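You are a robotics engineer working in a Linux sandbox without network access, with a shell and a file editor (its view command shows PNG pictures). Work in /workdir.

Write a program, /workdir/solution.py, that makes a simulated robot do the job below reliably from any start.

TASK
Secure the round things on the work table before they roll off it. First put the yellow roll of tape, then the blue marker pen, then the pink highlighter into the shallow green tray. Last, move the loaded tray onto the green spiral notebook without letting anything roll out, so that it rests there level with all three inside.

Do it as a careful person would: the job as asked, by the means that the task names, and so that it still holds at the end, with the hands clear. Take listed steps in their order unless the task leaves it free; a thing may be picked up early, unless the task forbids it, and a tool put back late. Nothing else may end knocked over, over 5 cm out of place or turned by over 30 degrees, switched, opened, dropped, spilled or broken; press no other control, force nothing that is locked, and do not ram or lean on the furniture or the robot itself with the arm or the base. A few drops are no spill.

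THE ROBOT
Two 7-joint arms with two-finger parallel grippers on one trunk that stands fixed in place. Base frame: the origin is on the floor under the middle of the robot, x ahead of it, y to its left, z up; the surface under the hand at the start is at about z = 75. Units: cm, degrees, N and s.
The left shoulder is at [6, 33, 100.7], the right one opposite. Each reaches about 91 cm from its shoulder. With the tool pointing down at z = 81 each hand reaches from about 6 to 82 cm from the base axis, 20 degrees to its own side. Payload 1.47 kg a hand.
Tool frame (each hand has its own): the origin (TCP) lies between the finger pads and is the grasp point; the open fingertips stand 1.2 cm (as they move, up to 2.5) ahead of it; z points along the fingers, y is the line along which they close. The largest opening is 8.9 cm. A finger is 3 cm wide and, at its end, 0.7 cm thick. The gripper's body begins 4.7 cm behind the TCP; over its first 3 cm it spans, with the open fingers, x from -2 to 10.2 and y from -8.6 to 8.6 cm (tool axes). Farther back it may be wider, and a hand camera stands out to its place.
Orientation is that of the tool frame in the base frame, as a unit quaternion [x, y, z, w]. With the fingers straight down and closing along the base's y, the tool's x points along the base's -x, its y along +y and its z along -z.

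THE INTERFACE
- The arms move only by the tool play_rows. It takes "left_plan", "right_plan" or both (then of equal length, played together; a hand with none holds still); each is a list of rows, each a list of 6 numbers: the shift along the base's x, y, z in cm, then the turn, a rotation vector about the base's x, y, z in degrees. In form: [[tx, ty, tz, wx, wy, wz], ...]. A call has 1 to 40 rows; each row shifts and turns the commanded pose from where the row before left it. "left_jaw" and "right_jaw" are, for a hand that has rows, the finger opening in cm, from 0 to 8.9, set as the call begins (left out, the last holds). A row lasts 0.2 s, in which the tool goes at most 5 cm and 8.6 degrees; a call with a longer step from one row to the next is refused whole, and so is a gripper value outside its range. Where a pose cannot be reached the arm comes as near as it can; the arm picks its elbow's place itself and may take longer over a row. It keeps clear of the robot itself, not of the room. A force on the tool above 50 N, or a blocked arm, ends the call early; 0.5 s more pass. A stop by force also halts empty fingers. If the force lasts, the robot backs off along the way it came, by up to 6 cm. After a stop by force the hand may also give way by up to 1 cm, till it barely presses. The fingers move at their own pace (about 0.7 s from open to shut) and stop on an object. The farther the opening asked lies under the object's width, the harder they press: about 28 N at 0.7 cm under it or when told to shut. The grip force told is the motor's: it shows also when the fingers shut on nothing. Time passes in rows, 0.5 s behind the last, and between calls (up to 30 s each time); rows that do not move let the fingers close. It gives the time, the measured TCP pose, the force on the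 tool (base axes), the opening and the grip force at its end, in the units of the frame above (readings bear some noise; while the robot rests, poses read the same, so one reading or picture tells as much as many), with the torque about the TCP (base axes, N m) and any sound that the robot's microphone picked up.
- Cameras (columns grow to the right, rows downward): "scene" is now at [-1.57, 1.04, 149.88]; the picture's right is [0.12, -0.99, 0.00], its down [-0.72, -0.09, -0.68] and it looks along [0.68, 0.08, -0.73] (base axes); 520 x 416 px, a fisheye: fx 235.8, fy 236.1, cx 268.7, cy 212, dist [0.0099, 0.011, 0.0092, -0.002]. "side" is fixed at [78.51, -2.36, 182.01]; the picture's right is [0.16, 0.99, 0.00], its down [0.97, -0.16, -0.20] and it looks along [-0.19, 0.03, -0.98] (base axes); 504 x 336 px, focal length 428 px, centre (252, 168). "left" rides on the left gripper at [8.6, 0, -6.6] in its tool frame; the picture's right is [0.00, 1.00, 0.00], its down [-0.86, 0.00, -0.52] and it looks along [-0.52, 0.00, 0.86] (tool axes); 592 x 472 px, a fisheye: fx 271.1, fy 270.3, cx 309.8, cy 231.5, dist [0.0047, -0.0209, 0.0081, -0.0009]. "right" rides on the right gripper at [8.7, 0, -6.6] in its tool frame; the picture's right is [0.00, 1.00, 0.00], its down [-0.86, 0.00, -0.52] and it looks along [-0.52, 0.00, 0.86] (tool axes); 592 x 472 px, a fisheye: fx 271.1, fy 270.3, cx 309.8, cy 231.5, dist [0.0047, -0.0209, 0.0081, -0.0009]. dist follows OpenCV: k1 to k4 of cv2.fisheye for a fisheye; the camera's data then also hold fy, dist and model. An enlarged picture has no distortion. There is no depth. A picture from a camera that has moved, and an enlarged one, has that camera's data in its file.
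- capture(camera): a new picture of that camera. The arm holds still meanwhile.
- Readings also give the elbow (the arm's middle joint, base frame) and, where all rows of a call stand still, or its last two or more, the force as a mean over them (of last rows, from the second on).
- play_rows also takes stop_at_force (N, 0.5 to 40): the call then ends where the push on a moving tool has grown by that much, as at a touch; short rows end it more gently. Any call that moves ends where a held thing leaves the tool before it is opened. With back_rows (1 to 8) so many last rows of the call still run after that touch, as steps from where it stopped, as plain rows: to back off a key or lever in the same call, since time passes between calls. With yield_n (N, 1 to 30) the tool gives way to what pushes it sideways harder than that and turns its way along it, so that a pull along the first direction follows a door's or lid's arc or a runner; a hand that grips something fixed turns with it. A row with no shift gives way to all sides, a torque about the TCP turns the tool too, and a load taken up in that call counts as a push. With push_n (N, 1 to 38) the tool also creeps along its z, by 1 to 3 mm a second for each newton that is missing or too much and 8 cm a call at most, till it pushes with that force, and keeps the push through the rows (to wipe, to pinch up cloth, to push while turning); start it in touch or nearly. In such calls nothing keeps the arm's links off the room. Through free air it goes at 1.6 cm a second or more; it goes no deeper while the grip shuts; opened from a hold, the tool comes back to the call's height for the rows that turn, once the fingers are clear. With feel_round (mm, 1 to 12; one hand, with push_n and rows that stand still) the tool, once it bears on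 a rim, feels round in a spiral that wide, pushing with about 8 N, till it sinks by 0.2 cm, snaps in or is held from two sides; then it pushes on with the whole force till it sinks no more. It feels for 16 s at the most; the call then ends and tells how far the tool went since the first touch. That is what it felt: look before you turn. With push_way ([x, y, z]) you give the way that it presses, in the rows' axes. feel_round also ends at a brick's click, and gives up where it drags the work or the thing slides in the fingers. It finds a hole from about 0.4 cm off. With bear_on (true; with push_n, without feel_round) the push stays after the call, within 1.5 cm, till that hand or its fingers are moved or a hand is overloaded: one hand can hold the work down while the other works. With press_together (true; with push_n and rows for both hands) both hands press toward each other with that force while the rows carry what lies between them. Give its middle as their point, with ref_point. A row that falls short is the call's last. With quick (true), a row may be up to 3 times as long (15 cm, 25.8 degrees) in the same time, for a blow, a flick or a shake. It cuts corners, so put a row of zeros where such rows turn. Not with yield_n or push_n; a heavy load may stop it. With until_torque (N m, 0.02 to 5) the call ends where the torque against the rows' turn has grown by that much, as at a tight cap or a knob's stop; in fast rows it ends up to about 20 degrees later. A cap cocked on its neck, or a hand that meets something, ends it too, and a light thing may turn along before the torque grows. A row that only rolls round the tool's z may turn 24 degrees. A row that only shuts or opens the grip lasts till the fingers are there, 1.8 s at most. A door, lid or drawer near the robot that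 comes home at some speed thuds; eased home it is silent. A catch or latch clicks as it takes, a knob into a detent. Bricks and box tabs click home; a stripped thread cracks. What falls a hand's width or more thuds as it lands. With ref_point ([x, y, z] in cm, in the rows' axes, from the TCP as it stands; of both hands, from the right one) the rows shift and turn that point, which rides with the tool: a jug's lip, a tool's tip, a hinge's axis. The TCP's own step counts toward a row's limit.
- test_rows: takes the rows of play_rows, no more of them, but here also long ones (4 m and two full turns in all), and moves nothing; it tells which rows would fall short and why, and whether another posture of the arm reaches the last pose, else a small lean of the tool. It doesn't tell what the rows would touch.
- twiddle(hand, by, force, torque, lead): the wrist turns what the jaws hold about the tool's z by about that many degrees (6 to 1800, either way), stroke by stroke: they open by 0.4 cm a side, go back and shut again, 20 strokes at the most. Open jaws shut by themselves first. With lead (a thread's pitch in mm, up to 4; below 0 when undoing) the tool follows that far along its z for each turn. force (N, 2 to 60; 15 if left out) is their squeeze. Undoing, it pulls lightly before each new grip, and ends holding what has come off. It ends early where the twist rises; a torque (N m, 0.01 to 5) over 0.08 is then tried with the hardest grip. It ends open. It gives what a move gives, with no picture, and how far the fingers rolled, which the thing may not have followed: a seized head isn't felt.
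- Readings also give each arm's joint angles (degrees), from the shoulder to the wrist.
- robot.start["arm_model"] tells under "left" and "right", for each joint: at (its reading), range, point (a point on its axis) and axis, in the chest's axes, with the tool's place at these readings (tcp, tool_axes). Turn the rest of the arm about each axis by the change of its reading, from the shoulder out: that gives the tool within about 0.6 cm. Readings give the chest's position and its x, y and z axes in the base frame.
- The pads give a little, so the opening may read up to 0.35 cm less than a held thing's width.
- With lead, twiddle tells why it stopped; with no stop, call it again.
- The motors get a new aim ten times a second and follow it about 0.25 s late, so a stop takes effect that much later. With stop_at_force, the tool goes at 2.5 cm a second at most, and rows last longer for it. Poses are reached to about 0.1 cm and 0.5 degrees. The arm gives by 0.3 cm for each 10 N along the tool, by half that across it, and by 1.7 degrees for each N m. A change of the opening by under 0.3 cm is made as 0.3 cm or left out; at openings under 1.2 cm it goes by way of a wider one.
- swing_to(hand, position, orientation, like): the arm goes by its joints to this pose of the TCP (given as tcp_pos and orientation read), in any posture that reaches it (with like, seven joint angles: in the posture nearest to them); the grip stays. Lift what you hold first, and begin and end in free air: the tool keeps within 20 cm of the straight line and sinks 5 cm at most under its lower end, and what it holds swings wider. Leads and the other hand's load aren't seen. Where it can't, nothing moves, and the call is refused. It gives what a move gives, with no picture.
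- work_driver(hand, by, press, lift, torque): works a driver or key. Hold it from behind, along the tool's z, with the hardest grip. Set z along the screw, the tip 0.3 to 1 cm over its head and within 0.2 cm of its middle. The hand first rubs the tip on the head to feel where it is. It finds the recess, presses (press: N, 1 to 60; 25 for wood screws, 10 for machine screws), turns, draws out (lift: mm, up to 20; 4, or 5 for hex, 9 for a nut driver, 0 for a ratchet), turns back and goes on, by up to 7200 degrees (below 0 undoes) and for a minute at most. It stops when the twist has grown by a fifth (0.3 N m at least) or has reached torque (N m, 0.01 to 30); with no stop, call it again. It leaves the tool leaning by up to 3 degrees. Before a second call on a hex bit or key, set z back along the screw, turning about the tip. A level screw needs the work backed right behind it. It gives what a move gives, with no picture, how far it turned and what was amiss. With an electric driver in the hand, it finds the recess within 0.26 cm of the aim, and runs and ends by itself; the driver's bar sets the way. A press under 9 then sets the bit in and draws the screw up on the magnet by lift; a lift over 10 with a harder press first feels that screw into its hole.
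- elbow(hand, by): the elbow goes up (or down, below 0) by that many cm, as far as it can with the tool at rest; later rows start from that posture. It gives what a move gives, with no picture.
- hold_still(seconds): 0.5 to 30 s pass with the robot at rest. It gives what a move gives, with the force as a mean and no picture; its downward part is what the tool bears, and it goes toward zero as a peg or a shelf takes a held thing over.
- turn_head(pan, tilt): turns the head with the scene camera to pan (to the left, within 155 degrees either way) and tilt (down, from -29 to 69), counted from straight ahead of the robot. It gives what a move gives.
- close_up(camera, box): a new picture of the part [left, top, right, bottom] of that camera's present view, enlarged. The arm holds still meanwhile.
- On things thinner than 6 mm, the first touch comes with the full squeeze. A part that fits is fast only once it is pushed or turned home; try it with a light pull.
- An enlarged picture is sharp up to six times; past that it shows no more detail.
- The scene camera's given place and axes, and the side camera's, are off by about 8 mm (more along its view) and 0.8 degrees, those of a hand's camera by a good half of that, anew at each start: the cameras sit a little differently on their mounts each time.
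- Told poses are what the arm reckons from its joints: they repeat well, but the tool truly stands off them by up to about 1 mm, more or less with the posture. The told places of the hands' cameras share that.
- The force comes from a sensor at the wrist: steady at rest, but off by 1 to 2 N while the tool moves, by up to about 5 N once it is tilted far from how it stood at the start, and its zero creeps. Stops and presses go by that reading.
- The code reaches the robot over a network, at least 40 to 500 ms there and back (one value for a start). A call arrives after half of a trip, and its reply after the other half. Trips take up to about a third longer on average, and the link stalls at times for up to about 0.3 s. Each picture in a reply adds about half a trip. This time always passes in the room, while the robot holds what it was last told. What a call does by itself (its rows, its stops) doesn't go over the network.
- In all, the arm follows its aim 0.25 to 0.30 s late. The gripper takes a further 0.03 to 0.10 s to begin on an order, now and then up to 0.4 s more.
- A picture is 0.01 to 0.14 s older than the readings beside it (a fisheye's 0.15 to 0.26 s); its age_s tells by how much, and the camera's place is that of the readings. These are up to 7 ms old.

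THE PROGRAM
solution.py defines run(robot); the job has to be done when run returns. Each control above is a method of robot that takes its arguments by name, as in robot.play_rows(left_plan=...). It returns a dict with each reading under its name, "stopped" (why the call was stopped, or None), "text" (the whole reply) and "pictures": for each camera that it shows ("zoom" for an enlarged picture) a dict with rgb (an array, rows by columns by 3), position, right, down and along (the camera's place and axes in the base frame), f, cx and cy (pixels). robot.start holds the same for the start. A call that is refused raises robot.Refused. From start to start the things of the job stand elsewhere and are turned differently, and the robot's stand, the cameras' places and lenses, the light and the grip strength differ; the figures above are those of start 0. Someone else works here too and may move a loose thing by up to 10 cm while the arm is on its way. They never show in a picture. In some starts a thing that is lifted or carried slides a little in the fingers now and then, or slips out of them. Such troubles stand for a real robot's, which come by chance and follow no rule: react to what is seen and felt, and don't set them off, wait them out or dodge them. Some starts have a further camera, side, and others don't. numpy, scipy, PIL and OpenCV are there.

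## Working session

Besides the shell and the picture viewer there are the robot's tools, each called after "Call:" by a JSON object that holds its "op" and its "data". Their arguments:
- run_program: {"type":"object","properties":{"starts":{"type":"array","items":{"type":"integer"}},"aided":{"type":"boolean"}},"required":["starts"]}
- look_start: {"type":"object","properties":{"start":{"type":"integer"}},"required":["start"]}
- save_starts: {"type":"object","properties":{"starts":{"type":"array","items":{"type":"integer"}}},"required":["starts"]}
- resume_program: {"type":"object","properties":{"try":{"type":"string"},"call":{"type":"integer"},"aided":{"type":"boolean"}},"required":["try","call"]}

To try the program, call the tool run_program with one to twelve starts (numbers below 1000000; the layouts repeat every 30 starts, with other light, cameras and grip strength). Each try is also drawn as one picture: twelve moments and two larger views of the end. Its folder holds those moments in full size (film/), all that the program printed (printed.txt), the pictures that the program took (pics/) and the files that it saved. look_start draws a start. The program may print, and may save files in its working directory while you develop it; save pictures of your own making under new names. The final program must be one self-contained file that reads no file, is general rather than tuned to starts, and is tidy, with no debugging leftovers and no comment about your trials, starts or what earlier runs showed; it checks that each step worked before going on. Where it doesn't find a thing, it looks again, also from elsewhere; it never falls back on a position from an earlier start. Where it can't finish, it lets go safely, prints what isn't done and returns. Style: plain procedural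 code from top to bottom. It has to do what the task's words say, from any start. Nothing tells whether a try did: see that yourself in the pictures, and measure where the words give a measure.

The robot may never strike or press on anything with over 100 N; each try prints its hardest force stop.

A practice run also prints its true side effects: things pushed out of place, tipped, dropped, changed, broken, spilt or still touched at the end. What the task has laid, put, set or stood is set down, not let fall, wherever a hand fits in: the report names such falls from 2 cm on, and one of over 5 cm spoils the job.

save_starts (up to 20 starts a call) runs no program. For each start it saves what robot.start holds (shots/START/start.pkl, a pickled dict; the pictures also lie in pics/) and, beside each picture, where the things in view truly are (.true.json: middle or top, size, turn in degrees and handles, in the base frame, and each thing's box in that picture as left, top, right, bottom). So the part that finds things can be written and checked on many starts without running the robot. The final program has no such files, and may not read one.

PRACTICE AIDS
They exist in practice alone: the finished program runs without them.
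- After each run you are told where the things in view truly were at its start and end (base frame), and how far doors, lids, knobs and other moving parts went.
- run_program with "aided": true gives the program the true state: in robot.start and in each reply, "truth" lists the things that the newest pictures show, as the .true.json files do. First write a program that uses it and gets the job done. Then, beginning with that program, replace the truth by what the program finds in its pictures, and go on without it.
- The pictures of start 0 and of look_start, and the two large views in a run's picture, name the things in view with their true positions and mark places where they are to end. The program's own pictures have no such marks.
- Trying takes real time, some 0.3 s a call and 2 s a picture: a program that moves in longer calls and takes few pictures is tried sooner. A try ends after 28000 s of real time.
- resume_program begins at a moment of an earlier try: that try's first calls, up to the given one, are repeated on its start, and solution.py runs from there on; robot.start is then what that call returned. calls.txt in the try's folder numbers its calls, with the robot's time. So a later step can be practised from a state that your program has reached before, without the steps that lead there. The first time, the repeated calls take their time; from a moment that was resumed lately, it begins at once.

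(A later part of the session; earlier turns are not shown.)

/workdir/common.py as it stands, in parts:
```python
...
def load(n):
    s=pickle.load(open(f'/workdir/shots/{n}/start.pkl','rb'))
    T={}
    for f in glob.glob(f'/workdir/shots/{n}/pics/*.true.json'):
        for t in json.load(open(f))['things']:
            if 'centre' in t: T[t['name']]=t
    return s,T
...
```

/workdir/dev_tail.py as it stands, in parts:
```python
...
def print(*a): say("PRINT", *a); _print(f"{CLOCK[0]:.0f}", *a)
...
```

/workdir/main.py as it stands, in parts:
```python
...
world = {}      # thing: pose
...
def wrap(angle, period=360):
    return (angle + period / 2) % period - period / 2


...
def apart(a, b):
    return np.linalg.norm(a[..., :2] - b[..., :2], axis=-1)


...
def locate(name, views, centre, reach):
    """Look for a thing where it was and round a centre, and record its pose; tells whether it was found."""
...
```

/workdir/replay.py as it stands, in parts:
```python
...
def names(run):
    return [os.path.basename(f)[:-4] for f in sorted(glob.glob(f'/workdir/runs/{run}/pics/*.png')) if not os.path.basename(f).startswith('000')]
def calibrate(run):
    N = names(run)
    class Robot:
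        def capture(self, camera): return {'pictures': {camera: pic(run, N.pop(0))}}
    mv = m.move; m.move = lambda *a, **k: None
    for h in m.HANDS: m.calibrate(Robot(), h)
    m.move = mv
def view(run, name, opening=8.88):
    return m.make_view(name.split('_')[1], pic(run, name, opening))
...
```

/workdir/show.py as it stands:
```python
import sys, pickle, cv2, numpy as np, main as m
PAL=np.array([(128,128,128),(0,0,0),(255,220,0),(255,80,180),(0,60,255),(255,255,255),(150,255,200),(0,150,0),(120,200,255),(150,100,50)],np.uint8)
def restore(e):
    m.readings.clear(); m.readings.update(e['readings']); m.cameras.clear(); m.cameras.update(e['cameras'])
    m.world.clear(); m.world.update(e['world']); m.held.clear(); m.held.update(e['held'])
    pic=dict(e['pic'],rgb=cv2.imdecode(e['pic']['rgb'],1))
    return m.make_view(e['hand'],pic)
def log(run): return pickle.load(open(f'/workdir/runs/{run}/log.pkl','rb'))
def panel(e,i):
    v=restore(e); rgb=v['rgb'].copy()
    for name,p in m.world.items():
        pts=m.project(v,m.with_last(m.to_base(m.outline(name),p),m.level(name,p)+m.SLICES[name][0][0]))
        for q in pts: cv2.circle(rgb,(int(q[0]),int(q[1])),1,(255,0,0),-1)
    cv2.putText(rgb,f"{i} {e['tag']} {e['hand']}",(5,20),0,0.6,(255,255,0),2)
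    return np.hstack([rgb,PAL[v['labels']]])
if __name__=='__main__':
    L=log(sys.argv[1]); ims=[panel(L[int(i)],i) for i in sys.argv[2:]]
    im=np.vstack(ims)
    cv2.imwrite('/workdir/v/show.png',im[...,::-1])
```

Call:
{"op": "run_program", "data": {"starts": [170,171,172,173,174,175,176,177,178,179,190,198]}}

```text
start 170: the program ran to its end; ended at 191 s after 105 calls; force stops 0; side effects: none; picture: runs/034_start170/film.png
truly, at the start (base frame, cm): insulating tape middle [63.8, 22.3, 75.9], turned -176.0 degrees; small tray top [56.8, 2.9, 75.4], turned -166.0 degrees; marker pen middle [56.6, 27.0, 75.9], turned -86.0 degrees; highlighter middle [47.1, -12.0, 75.8], turned 24.0 degrees; small tray middle [56.8, 2.9, 76.2], turned -166.0 degrees; notebook middle [77.0, -35.6, 75.6], turned 101.0 degrees; blue phone middle [75.0, 20.0, 75.4], turned 4.0 degrees; table phone plug middle [77.5, 33.5, 75.3], turned -87.0 degrees; screen cloth middle [76.7, -3.8, 75.1], its own corners [[82.2, 5.7, 75.1], [68.2, 1.7, 75.1], [71.5, -12.4, 75.1], [85.4, -8.5, 75.1]], 100% lying open; gadget drawer middle [58.7, -5.5, 62.3], slid to 0.0 (shut 0.0, open 32.8); white charger middle [78.0, 42.8, 76.3], turned -95.0 degrees
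truly, at the end (base frame, cm): insulating tape middle [71.7, -34.3, 77.6], turned 166.0 degrees; small tray top [77.3, -35.4, 76.7], turned -169.0 degrees; marker pen middle [78.1, -38.3, 77.6], turned 21.0 degrees; highlighter middle [80.2, -32.6, 77.5], turned 42.0 degrees; small tray middle [77.3, -35.4, 77.5], turned -169.0 degrees; notebook middle [77.0, -35.6, 75.6], turned 101.0 degrees; power bank middle [76.8, 55.3, 76.5], turned -100.0 degrees; white charger middle [78.0, 42.8, 76.3], turned -95.0 degrees
truly, parts that move: gadget drawer slides from 0 (shut) to 328 (open) mm: 0 at the start, 0 to 0 on the way, 0 at the end; power bank button slides from 0 (shut) to 1 (open) mm: -0 at the start, -0 to -0 on the way, -0 at the end; blue phone power key slides from 0 (shut) to 1 (open) mm: -0 at the start, -0 to -0 on the way, -0 at the end; lamp head turns from -20 (shut) to 50 (open) degrees: -0.4 at the start, -0.4 to -0.4 on the way, -0.4 at the end; stationery drawer slides from 0 (shut) to 328 (open) mm: 0 at the start, 0 to 0 on the way, 0 at the end; lamp button slides from 0 (shut) to 2 (open) mm: -0 at the start, -0 to -0 on the way, -0 at the end
Done: the tray rests on the notebook with the tape, the marker and the highlighter in it.

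start 171: the program ran to its end; ended at 318 s after 160 calls; force stops 0; side effects: none; picture: runs/034_start171/film.png
truly, at the start (base frame, cm): insulating tape middle [43.6, 30.2, 75.9], turned -57.0 degrees; small tray top [64.0, -12.3, 75.5], turned -86.0 degrees; marker pen middle [57.1, 33.7, 75.9], turned -101.0 degrees; highlighter middle [42.9, -15.2, 75.8], turned -61.0 degrees; small tray middle [64.0, -12.3, 76.3], turned -86.0 degrees; notebook middle [53.4, -37.2, 75.6], turned -54.0 degrees
truly, at the end (base frame, cm): insulating tape middle [56.0, -32.7, 77.6], turned -110.0 degrees; small tray top [53.5, -37.5, 76.7], turned -143.0 degrees; marker pen middle [56.1, -41.2, 77.5], turned 27.0 degrees; highlighter middle [49.6, -38.9, 77.5], turned 5.0 degrees; small tray middle [53.5, -37.5, 77.5], turned -143.0 degrees; notebook middle [53.4, -37.2, 75.6], turned -54.0 degrees; power bank middle [76.8, 50.3, 76.5], turned -100.0 degrees; white charger middle [78.0, 37.8, 76.3], turned -95.0 degrees
truly, parts that move: lamp head turns from -20 (shut) to 50 (open) degrees: -0.4 at the start, -0.4 to -0.4 on the way, -0.4 at the end; gadget drawer slides from 0 (shut) to 328 (open) mm: 0 at the start, 0 to 0 on the way, 0 at the end; lamp button slides from 0 (shut) to 2 (open) mm: -0 at the start, -0 to -0 on the way, -0 at the end; blue phone power key slides from 0 (shut) to 1 (open) mm: -0 at the start, -0 to -0 on the way, -0 at the end; stationery drawer slides from 0 (shut) to 328 (open) mm: 0 at the start, 0 to 0 on the way, 0 at the end; power bank button slides from 0 (shut) to 1 (open) mm: -0 at the start, -0 to -0 on the way, -0 at the end
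Looking again: the tray slipped out of the fingers.
Done: the tray rests on the notebook with the tape, the marker and the highlighter in it.

start 172: the program ran to its end; ended at 341 s after 163 calls; force stops 0; side effects: none; picture: runs/034_start172/film.png
truly, at the start (base frame, cm): insulating tape middle [44.0, 43.1, 75.9], turned -83.0 degrees; small tray top [66.8, -3.7, 75.5], turned 80.0 degrees; marker pen middle [50.6, 28.0, 75.9], turned -13.0 degrees; highlighter middle [43.8, 10.7, 75.8], turned 31.0 degrees; small tray middle [66.8, -3.7, 76.3], turned 80.0 degrees; notebook middle [57.5, -33.7, 75.6], turned 142.0 degrees; screen cloth middle [76.7, -3.8, 75.1], its own corners [[82.2, 5.7, 75.1], [68.6, 1.8, 75.0], [71.5, -12.4, 75.1], [85.4, -8.5, 75.1]], 100% lying open; gadget drawer middle [58.7, -5.5, 62.3], slid to 0.0 (shut 0.0, open 32.8)
truly, at the end (base frame, cm): insulating tape middle [58.1, -28.2, 77.6], turned -136.0 degrees; small tray top [57.4, -33.4, 76.7], turned 52.0 degrees; marker pen middle [59.8, -35.8, 77.6], turned -147.0 degrees; highlighter middle [54.2, -35.1, 77.5], turned 22.0 degrees; small tray middle [57.4, -33.4, 77.5], turned 52.0 degrees; notebook middle [57.5, -33.7, 75.6], turned 142.0 degrees; power bank middle [76.8, 55.3, 76.5], turned -100.0 degrees; white charger middle [78.0, 42.8, 76.3], turned -95.0 degrees
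truly, parts that move: gadget drawer slides from 0 (shut) to 328 (open) mm: 0 at the start, 0 to 0 on the way, 0 at the end; lamp head turns from -20 (shut) to 50 (open) degrees: -0.4 at the start, -0.4 to -0.4 on the way, -0.4 at the end; lamp button slides from 0 (shut) to 2 (open) mm: -0 at the start, -0 to -0 on the way, -0 at the end; stationery drawer slides from 0 (shut) to 328 (open) mm: 0 at the start, 0 to 0 on the way, 0 at the end; blue phone power key slides from 0 (shut) to 1 (open) mm: -0 at the start, -0 to -0 on the way, -0 at the end; power bank button slides from 0 (shut) to 1 (open) mm: -0 at the start, -0 to -0 on the way, -0 at the end
Looking again: the tray has moved.
Done: the tray rests on the notebook with the tape, the marker and the highlighter in it.

start 173: the program ran to its end; ended at 336 s after 153 calls; force stops 0; side effects: none; picture: runs/034_start173/film.png
truly, at the start (base frame, cm): insulating tape middle [39.0, 7.8, 75.9], turned 121.0 degrees; small tray top [60.9, -4.4, 75.5], turned -7.0 degrees; marker pen middle [61.8, 30.9, 75.9], turned -80.0 degrees; highlighter middle [43.1, -7.6, 75.8], turned -35.0 degrees; small tray middle [60.9, -4.4, 76.3], turned -7.0 degrees; notebook middle [50.6, -31.3, 75.6], turned 91.0 degrees; screen cloth middle [71.7, -8.8, 75.1], its own corners [[77.2, 0.7, 75.1], [63.6, -3.2, 75.0], [66.5, -17.4, 75.1], [80.4, -13.5, 75.1]], 100% lying open; gadget drawer middle [53.7, -10.5, 62.3], slid to 0.0 (shut 0.0, open 32.8); blue phone middle [70.0, 15.0, 75.4], turned 4.0 degrees; table phone plug middle [72.5, 28.5, 75.3], turned -87.0 degrees; lamp head middle [90.5, -6.6, 100.7], turned to -0.4 degrees (shut -20.0, open 50.0)
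truly, at the end (base frame, cm): insulating tape middle [45.9, -30.0, 77.6], turned 157.0 degrees; small tray top [50.8, -31.0, 76.7], turned 1.0 degrees; marker pen middle [52.8, -34.6, 77.6], turned 20.0 degrees; highlighter middle [54.5, -31.9, 77.5], turned 22.0 degrees; small tray middle [50.8, -31.0, 77.5], turned 1.0 degrees; notebook middle [50.6, -31.3, 75.6], turned 91.0 degrees; power bank button middle [69.1, 50.8, 78.0], slid to -0.0 (shut 0.0, open 0.1); power bank middle [71.8, 50.3, 76.5], turned -100.0 degrees; white charger middle [73.0, 37.8, 76.3], turned -95.0 degrees; table wide usb plug middle [77.5, 37.4, 76.4], turned -95.0 degrees; table phone plug middle [72.5, 28.5, 75.3], turned -87.0 degrees
truly, parts that move: gadget drawer slides from 0 (shut) to 328 (open) mm: 0 at the start, 0 to 0 on the way, 0 at the end; lamp head turns from -20 (shut) to 50 (open) degrees: -0.4 at the start, -0.4 to -0.4 on the way, -0.4 at the end; lamp button slides from 0 (shut) to 2 (open) mm: -0 at the start, -0 to -0 on the way, -0 at the end; blue phone power key slides from 0 (shut) to 1 (open) mm: -0 at the start, -0 to -0 on the way, -0 at the end; power bank button slides from 0 (shut) to 1 (open) mm: -0 at the start, -0 to -0 on the way, -0 at the end; stationery drawer slides from 0 (shut) to 328 (open) mm: 0 at the start, 0 to 0 on the way, 0 at the end; fan button slides from 0 (shut) to 2 (open) mm: -0 at the start, -0 to -0 on the way, -0 at the end; fan rotor turns from 0 (shut) to 360 (open) degrees: 0 at the start, 0 to 0 on the way, 0 at the end
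Looking again: the marker is not where it was.
Done: the tray rests on the notebook with the tape, the marker and the highlighter in it.

start 174: the program ran to its end; ended at 401 s after 175 calls; force stops 0; side effects: none; picture: runs/034_start174/film.png
truly, at the start (base frame, cm): insulating tape middle [61.3, 31.1, 75.9], turned 150.0 degrees; small tray top [66.2, -9.1, 75.5], turned -9.0 degrees; marker pen middle [43.4, 27.4, 75.9], turned 129.0 degrees; highlighter middle [45.0, 1.3, 75.8], turned -37.0 degrees; small tray middle [66.2, -9.1, 76.3], turned -9.0 degrees; notebook middle [77.1, -32.0, 75.6], turned 124.0 degrees; blue phone middle [75.0, 15.0, 75.4], turned 4.0 degrees; table phone plug middle [77.5, 28.5, 75.3], turned -87.0 degrees
truly, at the end (base frame, cm): insulating tape middle [71.4, -33.9, 77.6], turned -176.0 degrees; small tray top [76.9, -31.8, 76.7], turned 34.0 degrees; marker pen middle [78.7, -34.6, 77.6], turned -141.0 degrees; highlighter middle [78.3, -27.9, 77.5], turned 63.0 degrees; small tray middle [76.9, -31.8, 77.5], turned 34.0 degrees; notebook middle [77.1, -32.0, 75.6], turned 124.0 degrees; power bank middle [76.8, 50.3, 76.5], turned -100.0 degrees; white charger middle [78.0, 37.8, 76.3], turned -95.0 degrees
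truly, parts that move: lamp head turns from -20 (shut) to 50 (open) degrees: -0.4 at the start, -0.4 to -0.4 on the way, -0.4 at the end; gadget drawer slides from 0 (shut) to 328 (open) mm: 0 at the start, 0 to 0 on the way, 0 at the end; lamp button slides from 0 (shut) to 2 (open) mm: -0 at the start, -0 to -0 on the way, -0 at the end; stationery drawer slides from 0 (shut) to 328 (open) mm: 0 at the start, 0 to 0 on the way, 0 at the end; blue phone power key slides from 0 (shut) to 1 (open) mm: -0 at the start, -0 to -0 on the way, -0 at the end; power bank button slides from 0 (shut) to 1 (open) mm: -0 at the start, -0 to -0 on the way, -0 at the end
Looking again: the marker has moved.
Looking again: the marker slipped out of the fingers.
Done: the tray rests on the notebook with the tape, the marker and the highlighter in it.

start 175: the program ran to its end; ended at 277 s after 137 calls; force stops 0; side effects: none; picture: runs/034_start175/film.png
truly, at the start (base frame, cm): insulating tape middle [44.0, 31.1, 75.9], turned -54.0 degrees; small tray top [60.1, 11.1, 75.5], turned -69.0 degrees; marker pen middle [59.3, 39.0, 75.9], turned -94.0 degrees; highlighter middle [62.6, -9.2, 75.8], turned 5.0 degrees; small tray middle [60.1, 11.1, 76.3], turned -69.0 degrees; notebook middle [82.8, -21.4, 75.6], turned 90.0 degrees; blue phone middle [75.0, 25.0, 75.4], turned 4.0 degrees; table phone plug middle [77.5, 38.5, 75.3], turned -87.0 degrees; white charger middle [78.0, 47.8, 76.3], turned -95.0 degrees; table wide usb plug middle [82.5, 47.4, 76.4], turned -95.0 degrees; screen cloth middle [76.7, 1.2, 75.1], its own corners [[82.2, 10.7, 75.1], [68.4, 6.8, 75.0], [71.5, -7.4, 75.1], [85.4, -3.5, 75.1]], 100% lying open; power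 bank middle [76.8, 60.3, 76.5], turned -100.0 degrees; gadget drawer middle [58.7, -0.5, 62.3], slid to 0.0 (shut 0.0, open 32.8)
truly, at the end (base frame, cm): insulating tape middle [78.0, -23.7, 77.6], turned 36.0 degrees; small tray top [83.1, -21.1, 76.7], turned -1.0 degrees; marker pen middle [83.4, -17.6, 77.6], turned 168.0 degrees; highlighter middle [85.9, -23.1, 77.5], turned 150.0 degrees; small tray middle [83.1, -21.1, 77.5], turned -1.0 degrees; notebook middle [82.8, -21.4, 75.6], turned 90.0 degrees; white charger middle [78.0, 47.8, 76.3], turned -95.0 degrees; table phone plug middle [77.5, 38.5, 75.3], turned -87.0 degrees
truly, parts that move: gadget drawer slides from 0 (shut) to 328 (open) mm: 0 at the start, 0 to 0 on the way, 0 at the end; lamp head turns from -20 (shut) to 50 (open) degrees: -0.4 at the start, -0.4 to -0.4 on the way, -0.4 at the end; stationery drawer slides from 0 (shut) to 328 (open) mm: 0 at the start, 0 to 0 on the way, 0 at the end; lamp button slides from 0 (shut) to 2 (open) mm: -0 at the start, -0 to -0 on the way, -0 at the end; power bank button slides from 0 (shut) to 1 (open) mm: -0 at the start, -0 to -0 on the way, -0 at the end; blue phone power key slides from 0 (shut) to 1 (open) mm: -0 at the start, -0 to -0 on the way, -0 at the end
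Done: the tray rests on the notebook with the tape, the marker and the highlighter in it.

start 176: the program ran to its end; ended at 219 s after 102 calls; force stops 0; side effects: none; picture: runs/034_start176/film.png
truly, at the start (base frame, cm): insulating tape middle [55.5, 41.5, 75.9], turned 69.0 degrees; small tray top [53.1, 4.0, 75.4], turned -26.0 degrees; marker pen middle [47.4, 24.4, 75.9], turned -95.0 degrees; highlighter middle [42.9, -17.2, 75.8], turned -94.0 degrees; small tray middle [53.1, 4.0, 76.2], turned -26.0 degrees; notebook middle [66.9, -23.4, 75.6], turned -63.0 degrees; screen cloth middle [76.7, 1.2, 75.1], its own corners [[82.2, 10.7, 75.1], [68.2, 6.7, 75.1], [71.5, -7.4, 75.1], [85.4, -3.5, 75.1]], 100% lying open; gadget drawer middle [58.7, -0.5, 62.3], slid to 0.0 (shut 0.0, open 32.8); lamp head middle [95.5, 3.4, 100.7], turned to -0.4 degrees (shut -20.0, open 50.0); blue phone middle [75.0, 25.0, 75.4], turned 4.0 degrees
truly, at the end (base frame, cm): insulating tape middle [61.2, -24.8, 77.6], turned 80.0 degrees; small tray top [67.2, -23.7, 76.7], turned 27.0 degrees; marker pen middle [68.7, -26.6, 77.6], turned 37.0 degrees; highlighter middle [68.8, -20.5, 77.5], turned 57.0 degrees; small tray middle [67.2, -23.7, 77.5], turned 27.0 degrees; notebook middle [66.9, -23.4, 75.6], turned -63.0 degrees; white charger middle [78.0, 47.8, 76.3], turned -95.0 degrees; table phone plug middle [77.5, 38.5, 75.3], turned -87.0 degrees
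truly, parts that move: gadget drawer slides from 0 (shut) to 328 (open) mm: 0 at the start, 0 to 0 on the way, 0 at the end; lamp head turns from -20 (shut) to 50 (open) degrees: -0.4 at the start, -0.4 to -0.4 on the way, -0.4 at the end; stationery drawer slides from 0 (shut) to 328 (open) mm: 0 at the start, 0 to 0 on the way, 0 at the end; blue phone power key slides from 0 (shut) to 1 (open) mm: -0 at the start, -0 to -0 on the way, -0 at the end; lamp button slides from 0 (shut) to 2 (open) mm: -0 at the start, -0 to -0 on the way, -0 at the end
Done: the tray rests on the notebook with the tape, the marker and the highlighter in it.

start 177: the program ran to its end; ended at 226 s after 117 calls; force stops 0; side effects: none; picture: runs/034_start177/film.png
truly, at the start (base frame, cm): insulating tape middle [51.6, 35.6, 75.9], turned -41.0 degrees; small tray top [54.4, 13.1, 75.4], turned -88.0 degrees; marker pen middle [64.4, 38.1, 75.9], turned 44.0 degrees; highlighter middle [45.7, -24.1, 75.8], turned 163.0 degrees; small tray middle [54.4, 13.1, 76.2], turned -88.0 degrees; notebook middle [77.7, -30.8, 75.6], turned -170.0 degrees; screen cloth middle [76.7, -3.8, 75.1], its own corners [[82.2, 5.7, 75.1], [68.2, 1.7, 75.1], [71.5, -12.4, 75.1], [85.4, -8.5, 75.1]], 100% lying open; gadget drawer middle [58.7, -5.5, 62.3], slid to 0.0 (shut 0.0, open 32.8)
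truly, at the end (base frame, cm): insulating tape middle [73.4, -26.6, 77.6], turned -31.0 degrees; small tray top [77.3, -30.7, 76.7], turned -80.0 degrees; marker pen middle [80.5, -30.3, 77.6], turned -90.0 degrees; highlighter middle [75.9, -33.9, 77.5], turned -109.0 degrees; small tray middle [77.3, -30.7, 77.5], turned -80.0 degrees; notebook middle [77.7, -30.8, 75.6], turned -170.0 degrees; power bank middle [76.8, 55.3, 76.5], turned -100.0 degrees; white charger middle [78.0, 42.8, 76.3], turned -95.0 degrees
truly, parts that move: gadget drawer slides from 0 (shut) to 328 (open) mm: 0 at the start, 0 to 0 on the way, 0 at the end; blue phone power key slides from 0 (shut) to 1 (open) mm: -0 at the start, -0 to -0 on the way, -0 at the end; power bank button slides from 0 (shut) to 1 (open) mm: -0 at the start, -0 to -0 on the way, -0 at the end; stationery drawer slides from 0 (shut) to 328 (open) mm: 0 at the start, 0 to 0 on the way, 0 at the end; lamp button slides from 0 (shut) to 2 (open) mm: -0 at the start, -0 to -0 on the way, -0 at the end; lamp head turns from -20 (shut) to 50 (open) degrees: -0.4 at the start, -0.4 to -0.4 on the way, -0.4 at the end
Looking again: the highlighter has moved.
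Done: the tray rests on the notebook with the tape, the marker and the highlighter in it.

start 178: the program ran to its end; ended at 282 s after 140 calls; force stops 0; side effects: none; picture: runs/034_start178/film.png
truly, at the start (base frame, cm): insulating tape middle [56.4, 10.8, 75.9], turned 177.0 degrees; small tray top [66.8, -1.8, 75.5], turned -175.0 degrees; marker pen middle [63.5, 25.7, 75.9], turned 60.0 degrees; highlighter middle [41.9, 0.8, 75.8], turned -106.0 degrees; small tray middle [66.8, -1.8, 76.3], turned -175.0 degrees; notebook middle [73.2, -34.0, 75.6], turned 37.0 degrees; blue phone middle [75.0, 15.0, 75.4], turned 4.0 degrees; table phone plug middle [77.5, 28.5, 75.3], turned -87.0 degrees; gadget drawer middle [58.7, -10.5, 62.3], slid to 0.0 (shut 0.0, open 32.8); screen cloth middle [76.7, -8.8, 75.1], its own corners [[82.2, 0.7, 75.1], [68.5, -3.2, 75.0], [71.5, -17.4, 75.1], [85.4, -13.5, 75.1]], 100% lying open; white charger middle [78.0, 37.8, 76.3], turned -95.0 degrees; table wide usb plug middle [82.5, 37.4, 76.4], turned -95.0 degrees
truly, at the end (base frame, cm): insulating tape middle [71.4, -28.8, 77.6], turned 80.0 degrees; small tray top [73.6, -34.2, 76.7], turned 128.0 degrees; marker pen middle [69.7, -38.3, 77.5], turned -53.0 degrees; highlighter middle [77.6, -35.9, 77.5], turned 157.0 degrees; small tray middle [73.6, -34.2, 77.5], turned 128.0 degrees; notebook middle [73.2, -34.0, 75.6], turned 37.0 degrees; power bank middle [76.8, 50.3, 76.5], turned -100.0 degrees; white charger middle [78.0, 37.8, 76.3], turned -95.0 degrees
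truly, parts that move: gadget drawer slides from 0 (shut) to 328 (open) mm: 0 at the start, 0 to 0 on the way, 0 at the end; lamp head turns from -20 (shut) to 50 (open) degrees: -0.4 at the start, -0.4 to -0.4 on the way, -0.4 at the end; lamp button slides from 0 (shut) to 2 (open) mm: -0 at the start, -0 to -0 on the way, -0 at the end; blue phone power key slides from 0 (shut) to 1 (open) mm: -0 at the start, -0 to -0 on the way, -0 at the end; stationery drawer slides from 0 (shut) to 328 (open) mm: 0 at the start, 0 to 0 on the way, 0 at the end; power bank button slides from 0 (shut) to 1 (open) mm: -0 at the start, -0 to -0 on the way, -0 at the end
Done: the tray rests on the notebook with the tape, the marker and the highlighter in it.

start 179: the program ran to its end; ended at 199 s after 105 calls; force stops 0; side effects: none; picture: runs/034_start179/film.png
truly, at the start (base frame, cm): insulating tape middle [54.1, 37.3, 75.9], turned -91.0 degrees; small tray top [53.3, 16.7, 75.4], turned 178.0 degrees; marker pen middle [73.5, 15.2, 75.9], turned -96.0 degrees; highlighter middle [56.2, -13.0, 75.8], turned -158.0 degrees; small tray middle [53.3, 16.7, 76.2], turned 178.0 degrees; notebook middle [85.7, -34.4, 75.6], turned -15.0 degrees; gadget drawer middle [63.7, -10.5, 62.3], slid to 0.0 (shut 0.0, open 32.8)
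truly, at the end (base frame, cm): insulating tape middle [83.0, -39.8, 77.6], turned -35.0 degrees; small tray top [86.1, -34.8, 76.7], turned -105.0 degrees; marker pen middle [89.6, -35.6, 77.6], turned 85.0 degrees; highlighter middle [85.1, -30.9, 77.5], turned -76.0 degrees; small tray middle [86.1, -34.8, 77.5], turned -105.0 degrees; notebook middle [85.7, -34.4, 75.6], turned -15.0 degrees
truly, parts that move: gadget drawer slides from 0 (shut) to 328 (open) mm: 0 at the start, 0 to 0 on the way, 0 at the end; blue phone power key slides from 0 (shut) to 1 (open) mm: -0 at the start, -0 to -0 on the way, -0 at the end; stationery drawer slides from 0 (shut) to 328 (open) mm: 0 at the start, 0 to 0 on the way, 0 at the end; power bank button slides from 0 (shut) to 1 (open) mm: -0 at the start, -0 to -0 on the way, -0 at the end; lamp button slides from 0 (shut) to 2 (open) mm: -0 at the start, -0 to -0 on the way, -0 at the end; lamp head turns from -20 (shut) to 50 (open) degrees: -0.4 at the start, -0.4 to -0.4 on the way, -0.4 at the end
Done: the tray rests on the notebook with the tape, the marker and the highlighter in it.

start 190: the program ran to its end; ended at 187 s after 102 calls; force stops 0; side effects: none; picture: runs/034_start190/film.png
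truly, at the start (base frame, cm): insulating tape middle [39.5, 28.1, 75.9], turned 113.0 degrees; small tray top [42.3, 7.4, 75.4], turned 177.0 degrees; marker pen middle [45.5, 19.5, 75.9], turned -11.0 degrees; highlighter middle [44.4, -24.4, 75.8], turned 161.0 degrees; small tray middle [42.3, 7.4, 76.2], turned 177.0 degrees; notebook middle [73.8, -45.3, 75.6], turned -172.0 degrees; screen cloth middle [66.7, -13.8, 75.1], its own corners [[72.2, -4.3, 75.1], [58.2, -8.3, 75.1], [61.5, -22.4, 75.1], [75.4, -18.5, 75.1]], 100% lying open; lamp head middle [85.5, -11.6, 100.7], turned to -0.4 degrees (shut -20.0, open 50.0); blue phone middle [65.0, 10.0, 75.4], turned 4.0 degrees; table phone plug middle [67.5, 23.5, 75.3], turned -87.0 degrees; white charger middle [68.0, 32.8, 76.3], turned -95.0 degrees; gadget drawer middle [48.7, -15.5, 62.3], slid to 0.0 (shut 0.0, open 32.8); empty cable box middle [77.8, -0.2, 76.3], turned -176.0 degrees; table wide usb plug middle [72.5, 32.4, 76.4], turned -95.0 degrees; power bank button middle [64.1, 45.8, 78.0], slid to -0.0 (shut 0.0, open 0.1); lamp button middle [87.1, -9.0, 77.3], slid to -0.0 (shut 0.0, open 0.2)
truly, at the end (base frame, cm): insulating tape middle [75.0, -39.7, 77.6], turned 46.0 degrees; small tray top [73.7, -45.5, 76.7], turned 98.0 degrees; marker pen middle [70.5, -45.8, 77.6], turned -71.0 degrees; highlighter middle [76.8, -48.5, 77.5], turned 128.0 degrees; small tray middle [73.7, -45.5, 77.5], turned 98.0 degrees; notebook middle [73.8, -45.3, 75.6], turned -172.0 degrees; power bank middle [66.8, 45.3, 76.5], turned -100.0 degrees; white charger middle [68.0, 32.8, 76.3], turned -95.0 degrees; sponge middle [64.0, 66.0, 76.6]; table wide usb plug middle [72.5, 32.4, 76.4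], turned -95.0 degrees; fan rotor middle [87.0, 50.0, 90.0], turned to 0.0 degrees (shut 0.0, open 360.0); table phone plug middle [67.5, 23.5, 75.3], turned -87.0 degrees
truly, parts that move: lamp head turns from -20 (shut) to 50 (open) degrees: -0.4 at the start, -0.4 to -0.4 on the way, -0.4 at the end; gadget drawer slides from 0 (shut) to 328 (open) mm: 0 at the start, 0 to 0 on the way, 0 at the end; power bank button slides from 0 (shut) to 1 (open) mm: -0 at the start, -0 to -0 on the way, -0 at the end; lamp button slides from 0 (shut) to 2 (open) mm: -0 at the start, -0 to -0 on the way, -0 at the end; table socket switch turns from -5 (shut) to 5 (open) degrees: 5 at the start, 5 to 5 on the way, 5 at the end; blue phone power key slides from 0 (shut) to 1 (open) mm: -0 at the start, -0 to -0 on the way, -0 at the end; stationery drawer slides from 0 (shut) to 328 (open) mm: 0 at the start, 0 to 0 on the way, 0 at the end; fan rotor turns from 0 (shut) to 360 (open) degrees: 0 at the start, 0 to 0 on the way, 0 at the end
Done: the tray rests on the notebook with the tape, the marker and the highlighter in it.

start 198: the program ran to its end; ended at 299 s after 140 calls; force stops 0; side effects: none; picture: runs/034_start198/film.png
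truly, at the start (base frame, cm): insulating tape middle [41.7, 33.6, 75.9], turned 69.0 degrees; small tray top [57.0, -1.0, 75.5], turned -158.0 degrees; marker pen middle [58.4, 42.2, 75.9], turned 147.0 degrees; highlighter middle [47.2, 18.9, 75.8], turned -10.0 degrees; small tray middle [57.0, -1.0, 76.3], turned -158.0 degrees; notebook middle [60.5, -26.0, 75.6], turned -134.0 degrees; screen cloth middle [71.7, -3.8, 75.1], its own corners [[77.2, 5.7, 75.1], [63.6, 1.8, 75.0], [66.5, -12.4, 75.1], [80.4, -8.4, 75.1]], 100% lying open; gadget drawer middle [53.7, -5.4, 62.3], slid to 0.0 (shut 0.0, open 32.8); blue phone middle [70.0, 20.0, 75.4], turned 4.0 degrees; table phone plug middle [72.5, 33.6, 75.3], turned -87.0 degrees
truly, at the end (base frame, cm): insulating tape middle [58.6, -21.1, 77.6], turned -34.0 degrees; small tray top [60.4, -26.4, 76.7], turned 136.0 degrees; marker pen middle [58.3, -28.4, 77.5], turned 147.0 degrees; highlighter middle [63.7, -27.4, 77.5], turned -14.0 degrees; small tray middle [60.4, -26.4, 77.5], turned 136.0 degrees; notebook middle [60.5, -26.0, 75.6], turned -134.0 degrees; power bank button middle [69.1, 55.8, 78.0], slid to -0.0 (shut 0.0, open 0.1); white charger middle [73.0, 42.8, 76.3], turned -95.0 degrees; power bank middle [71.7, 55.3, 76.5], turned -100.0 degrees; table phone plug middle [72.5, 33.6, 75.3], turned -87.0 degrees; table wide usb plug middle [77.5, 42.4, 76.4], turned -95.0 degrees
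truly, parts that move: gadget drawer slides from 0 (shut) to 328 (open) mm: 0 at the start, 0 to 0 on the way, 0 at the end; lamp head turns from -20 (shut) to 50 (open) degrees: -0.4 at the start, -0.4 to -0.4 on the way, -0.4 at the end; lamp button slides from 0 (shut) to 2 (open) mm: -0 at the start, -0 to -0 on the way, -0 at the end; blue phone power key slides from 0 (shut) to 1 (open) mm: -0 at the start, -0 to -0 on the way, -0 at the end; stationery drawer slides from 0 (shut) to 328 (open) mm: 0 at the start, 0 to 0 on the way, 0 at the end; power bank button slides from 0 (shut) to 1 (open) mm: -0 at the start, -0 to -0 on the way, -0 at the end
Done: the tray rests on the notebook with the tape, the marker and the highlighter in it.
```

```bash
cd /workdir && cat > clothend.py <<'E'
import sys
from replay import *
def truth(start):
    for f in glob.glob(f'shots/{start%30}/**/*.true.json', recursive=True):
        d=json.load(open(f))
        for t in (d if isinstance(d,list) else d.get('things',d)):
            if 'cloth' in t['name'] and 'own_corners' in t:
                c=np.array(t['own_corners']); return np.array([*t['centre'][:2],np.degrees(np.arctan2(*((c[0]-c[1])+(c[3]-c[2]))[1::-1]))])
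for run in sorted(sum([glob.glob('runs/'+a) for a in sys.argv[1:]],[])):
    run=os.path.basename(run); calibrate(run); N=names(run)
    m.world.clear(); t=truth(int(run.split('start')[1]))
    if t is None:
        m.locate('cloth',[view(run,n) for n in N[4:6]],np.array([75,-5]),20); t=m.world.get('cloth'); src='seen'
    else: src='true'
    if t is None: print(run,'no start pose'); continue
    m.world.clear()
    left=[n for n in N if 'left' in n][-1]
    ok=m.locate('cloth',[view(run,left),view(run,N[-1])],t,14)
    if not ok: print(run,'NOT FOUND',left); continue
    c=m.world['cloth']; print(run,src,'shift %.1f turn %.0f'%(m.apart(c,t),m.wrap(c[2]-t[2],90)))
E
python3 clothend.py '032_*' '033_*' '034_*'
```

```text
032_start150 seen shift 0.9 turn 8
032_start151 seen shift 0.2 turn -1
032_start152 true shift 0.2 turn -0
032_start153 true shift 0.1 turn -2
032_start154 seen shift 0.6 turn 0
032_start155 seen shift 0.8 turn -4
032_start156 true shift 0.2 turn -0
032_start157 seen shift 0.1 turn -0
032_start158 true shift 0.3 turn 2
032_start159 true shift 0.3 turn -3
033_start160 true shift 0.2 turn -2
033_start161 true shift 0.4 turn -2
033_start162 seen shift 0.6 turn 0
033_start163 seen shift 0.7 turn 0
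033_start164 seen shift 0.7 turn -3
033_start165 true shift 0.2 turn -3
033_start166 true shift 0.1 turn 2
033_start167 true shift 0.3 turn -7
033_start168 true shift 0.6 turn 3
033_start169 true shift 0.2 turn -5
034_start170 true shift 0.2 turn -2
034_start171 true shift 0.3 turn 3
034_start172 true shift 2.1 turn -12
034_start173 true shift 0.9 turn -2
034_start174 true shift 1.4 turn 12
034_start175 true shift 0.2 turn -3
034_start176 true shift 0.2 turn -2
034_start177 true shift 0.1 turn -3
034_start178 true shift 0.5 turn 1
034_start179 seen shift 0.2 turn -1
034_start190 true shift 0.2 turn -2
034_start198 true shift 0.4 turn 5
```

```bash
cd /workdir && python3 - <<'E'
from replay import *
run='034_start173'; N=names(run); print(N)
ims=[]
for n in N[9:17]:
    im=cv2.imread(f'runs/{run}/pics/{n}.png'); cv2.putText(im,n,(5,20),0,0.7,(0,255,255),2); ims.append(cv2.resize(im,None,fx=.7,fy=.7,interpolation=cv2.INTER_AREA))
cv2.imwrite('v/a.png',np.vstack([np.hstack(ims[:4]),np.hstack(ims[4:])]))
E
```

```text
['005_left', '007_left', '010_right', '012_right', '013_left', '014_right', '018_right', '022_left', '026_left', '036_left', '047_left', '049_left', '053_left', '060_left', '061_right', '065_right', '069_left', '073_left', '083_left', '093_left', '097_right', '100_right', '110_right', '119_right', '123_left', '124_right', '128_right', '136_left', '160_left', '163_right', '165_right', '169_right', '178_left', '186_right']
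```

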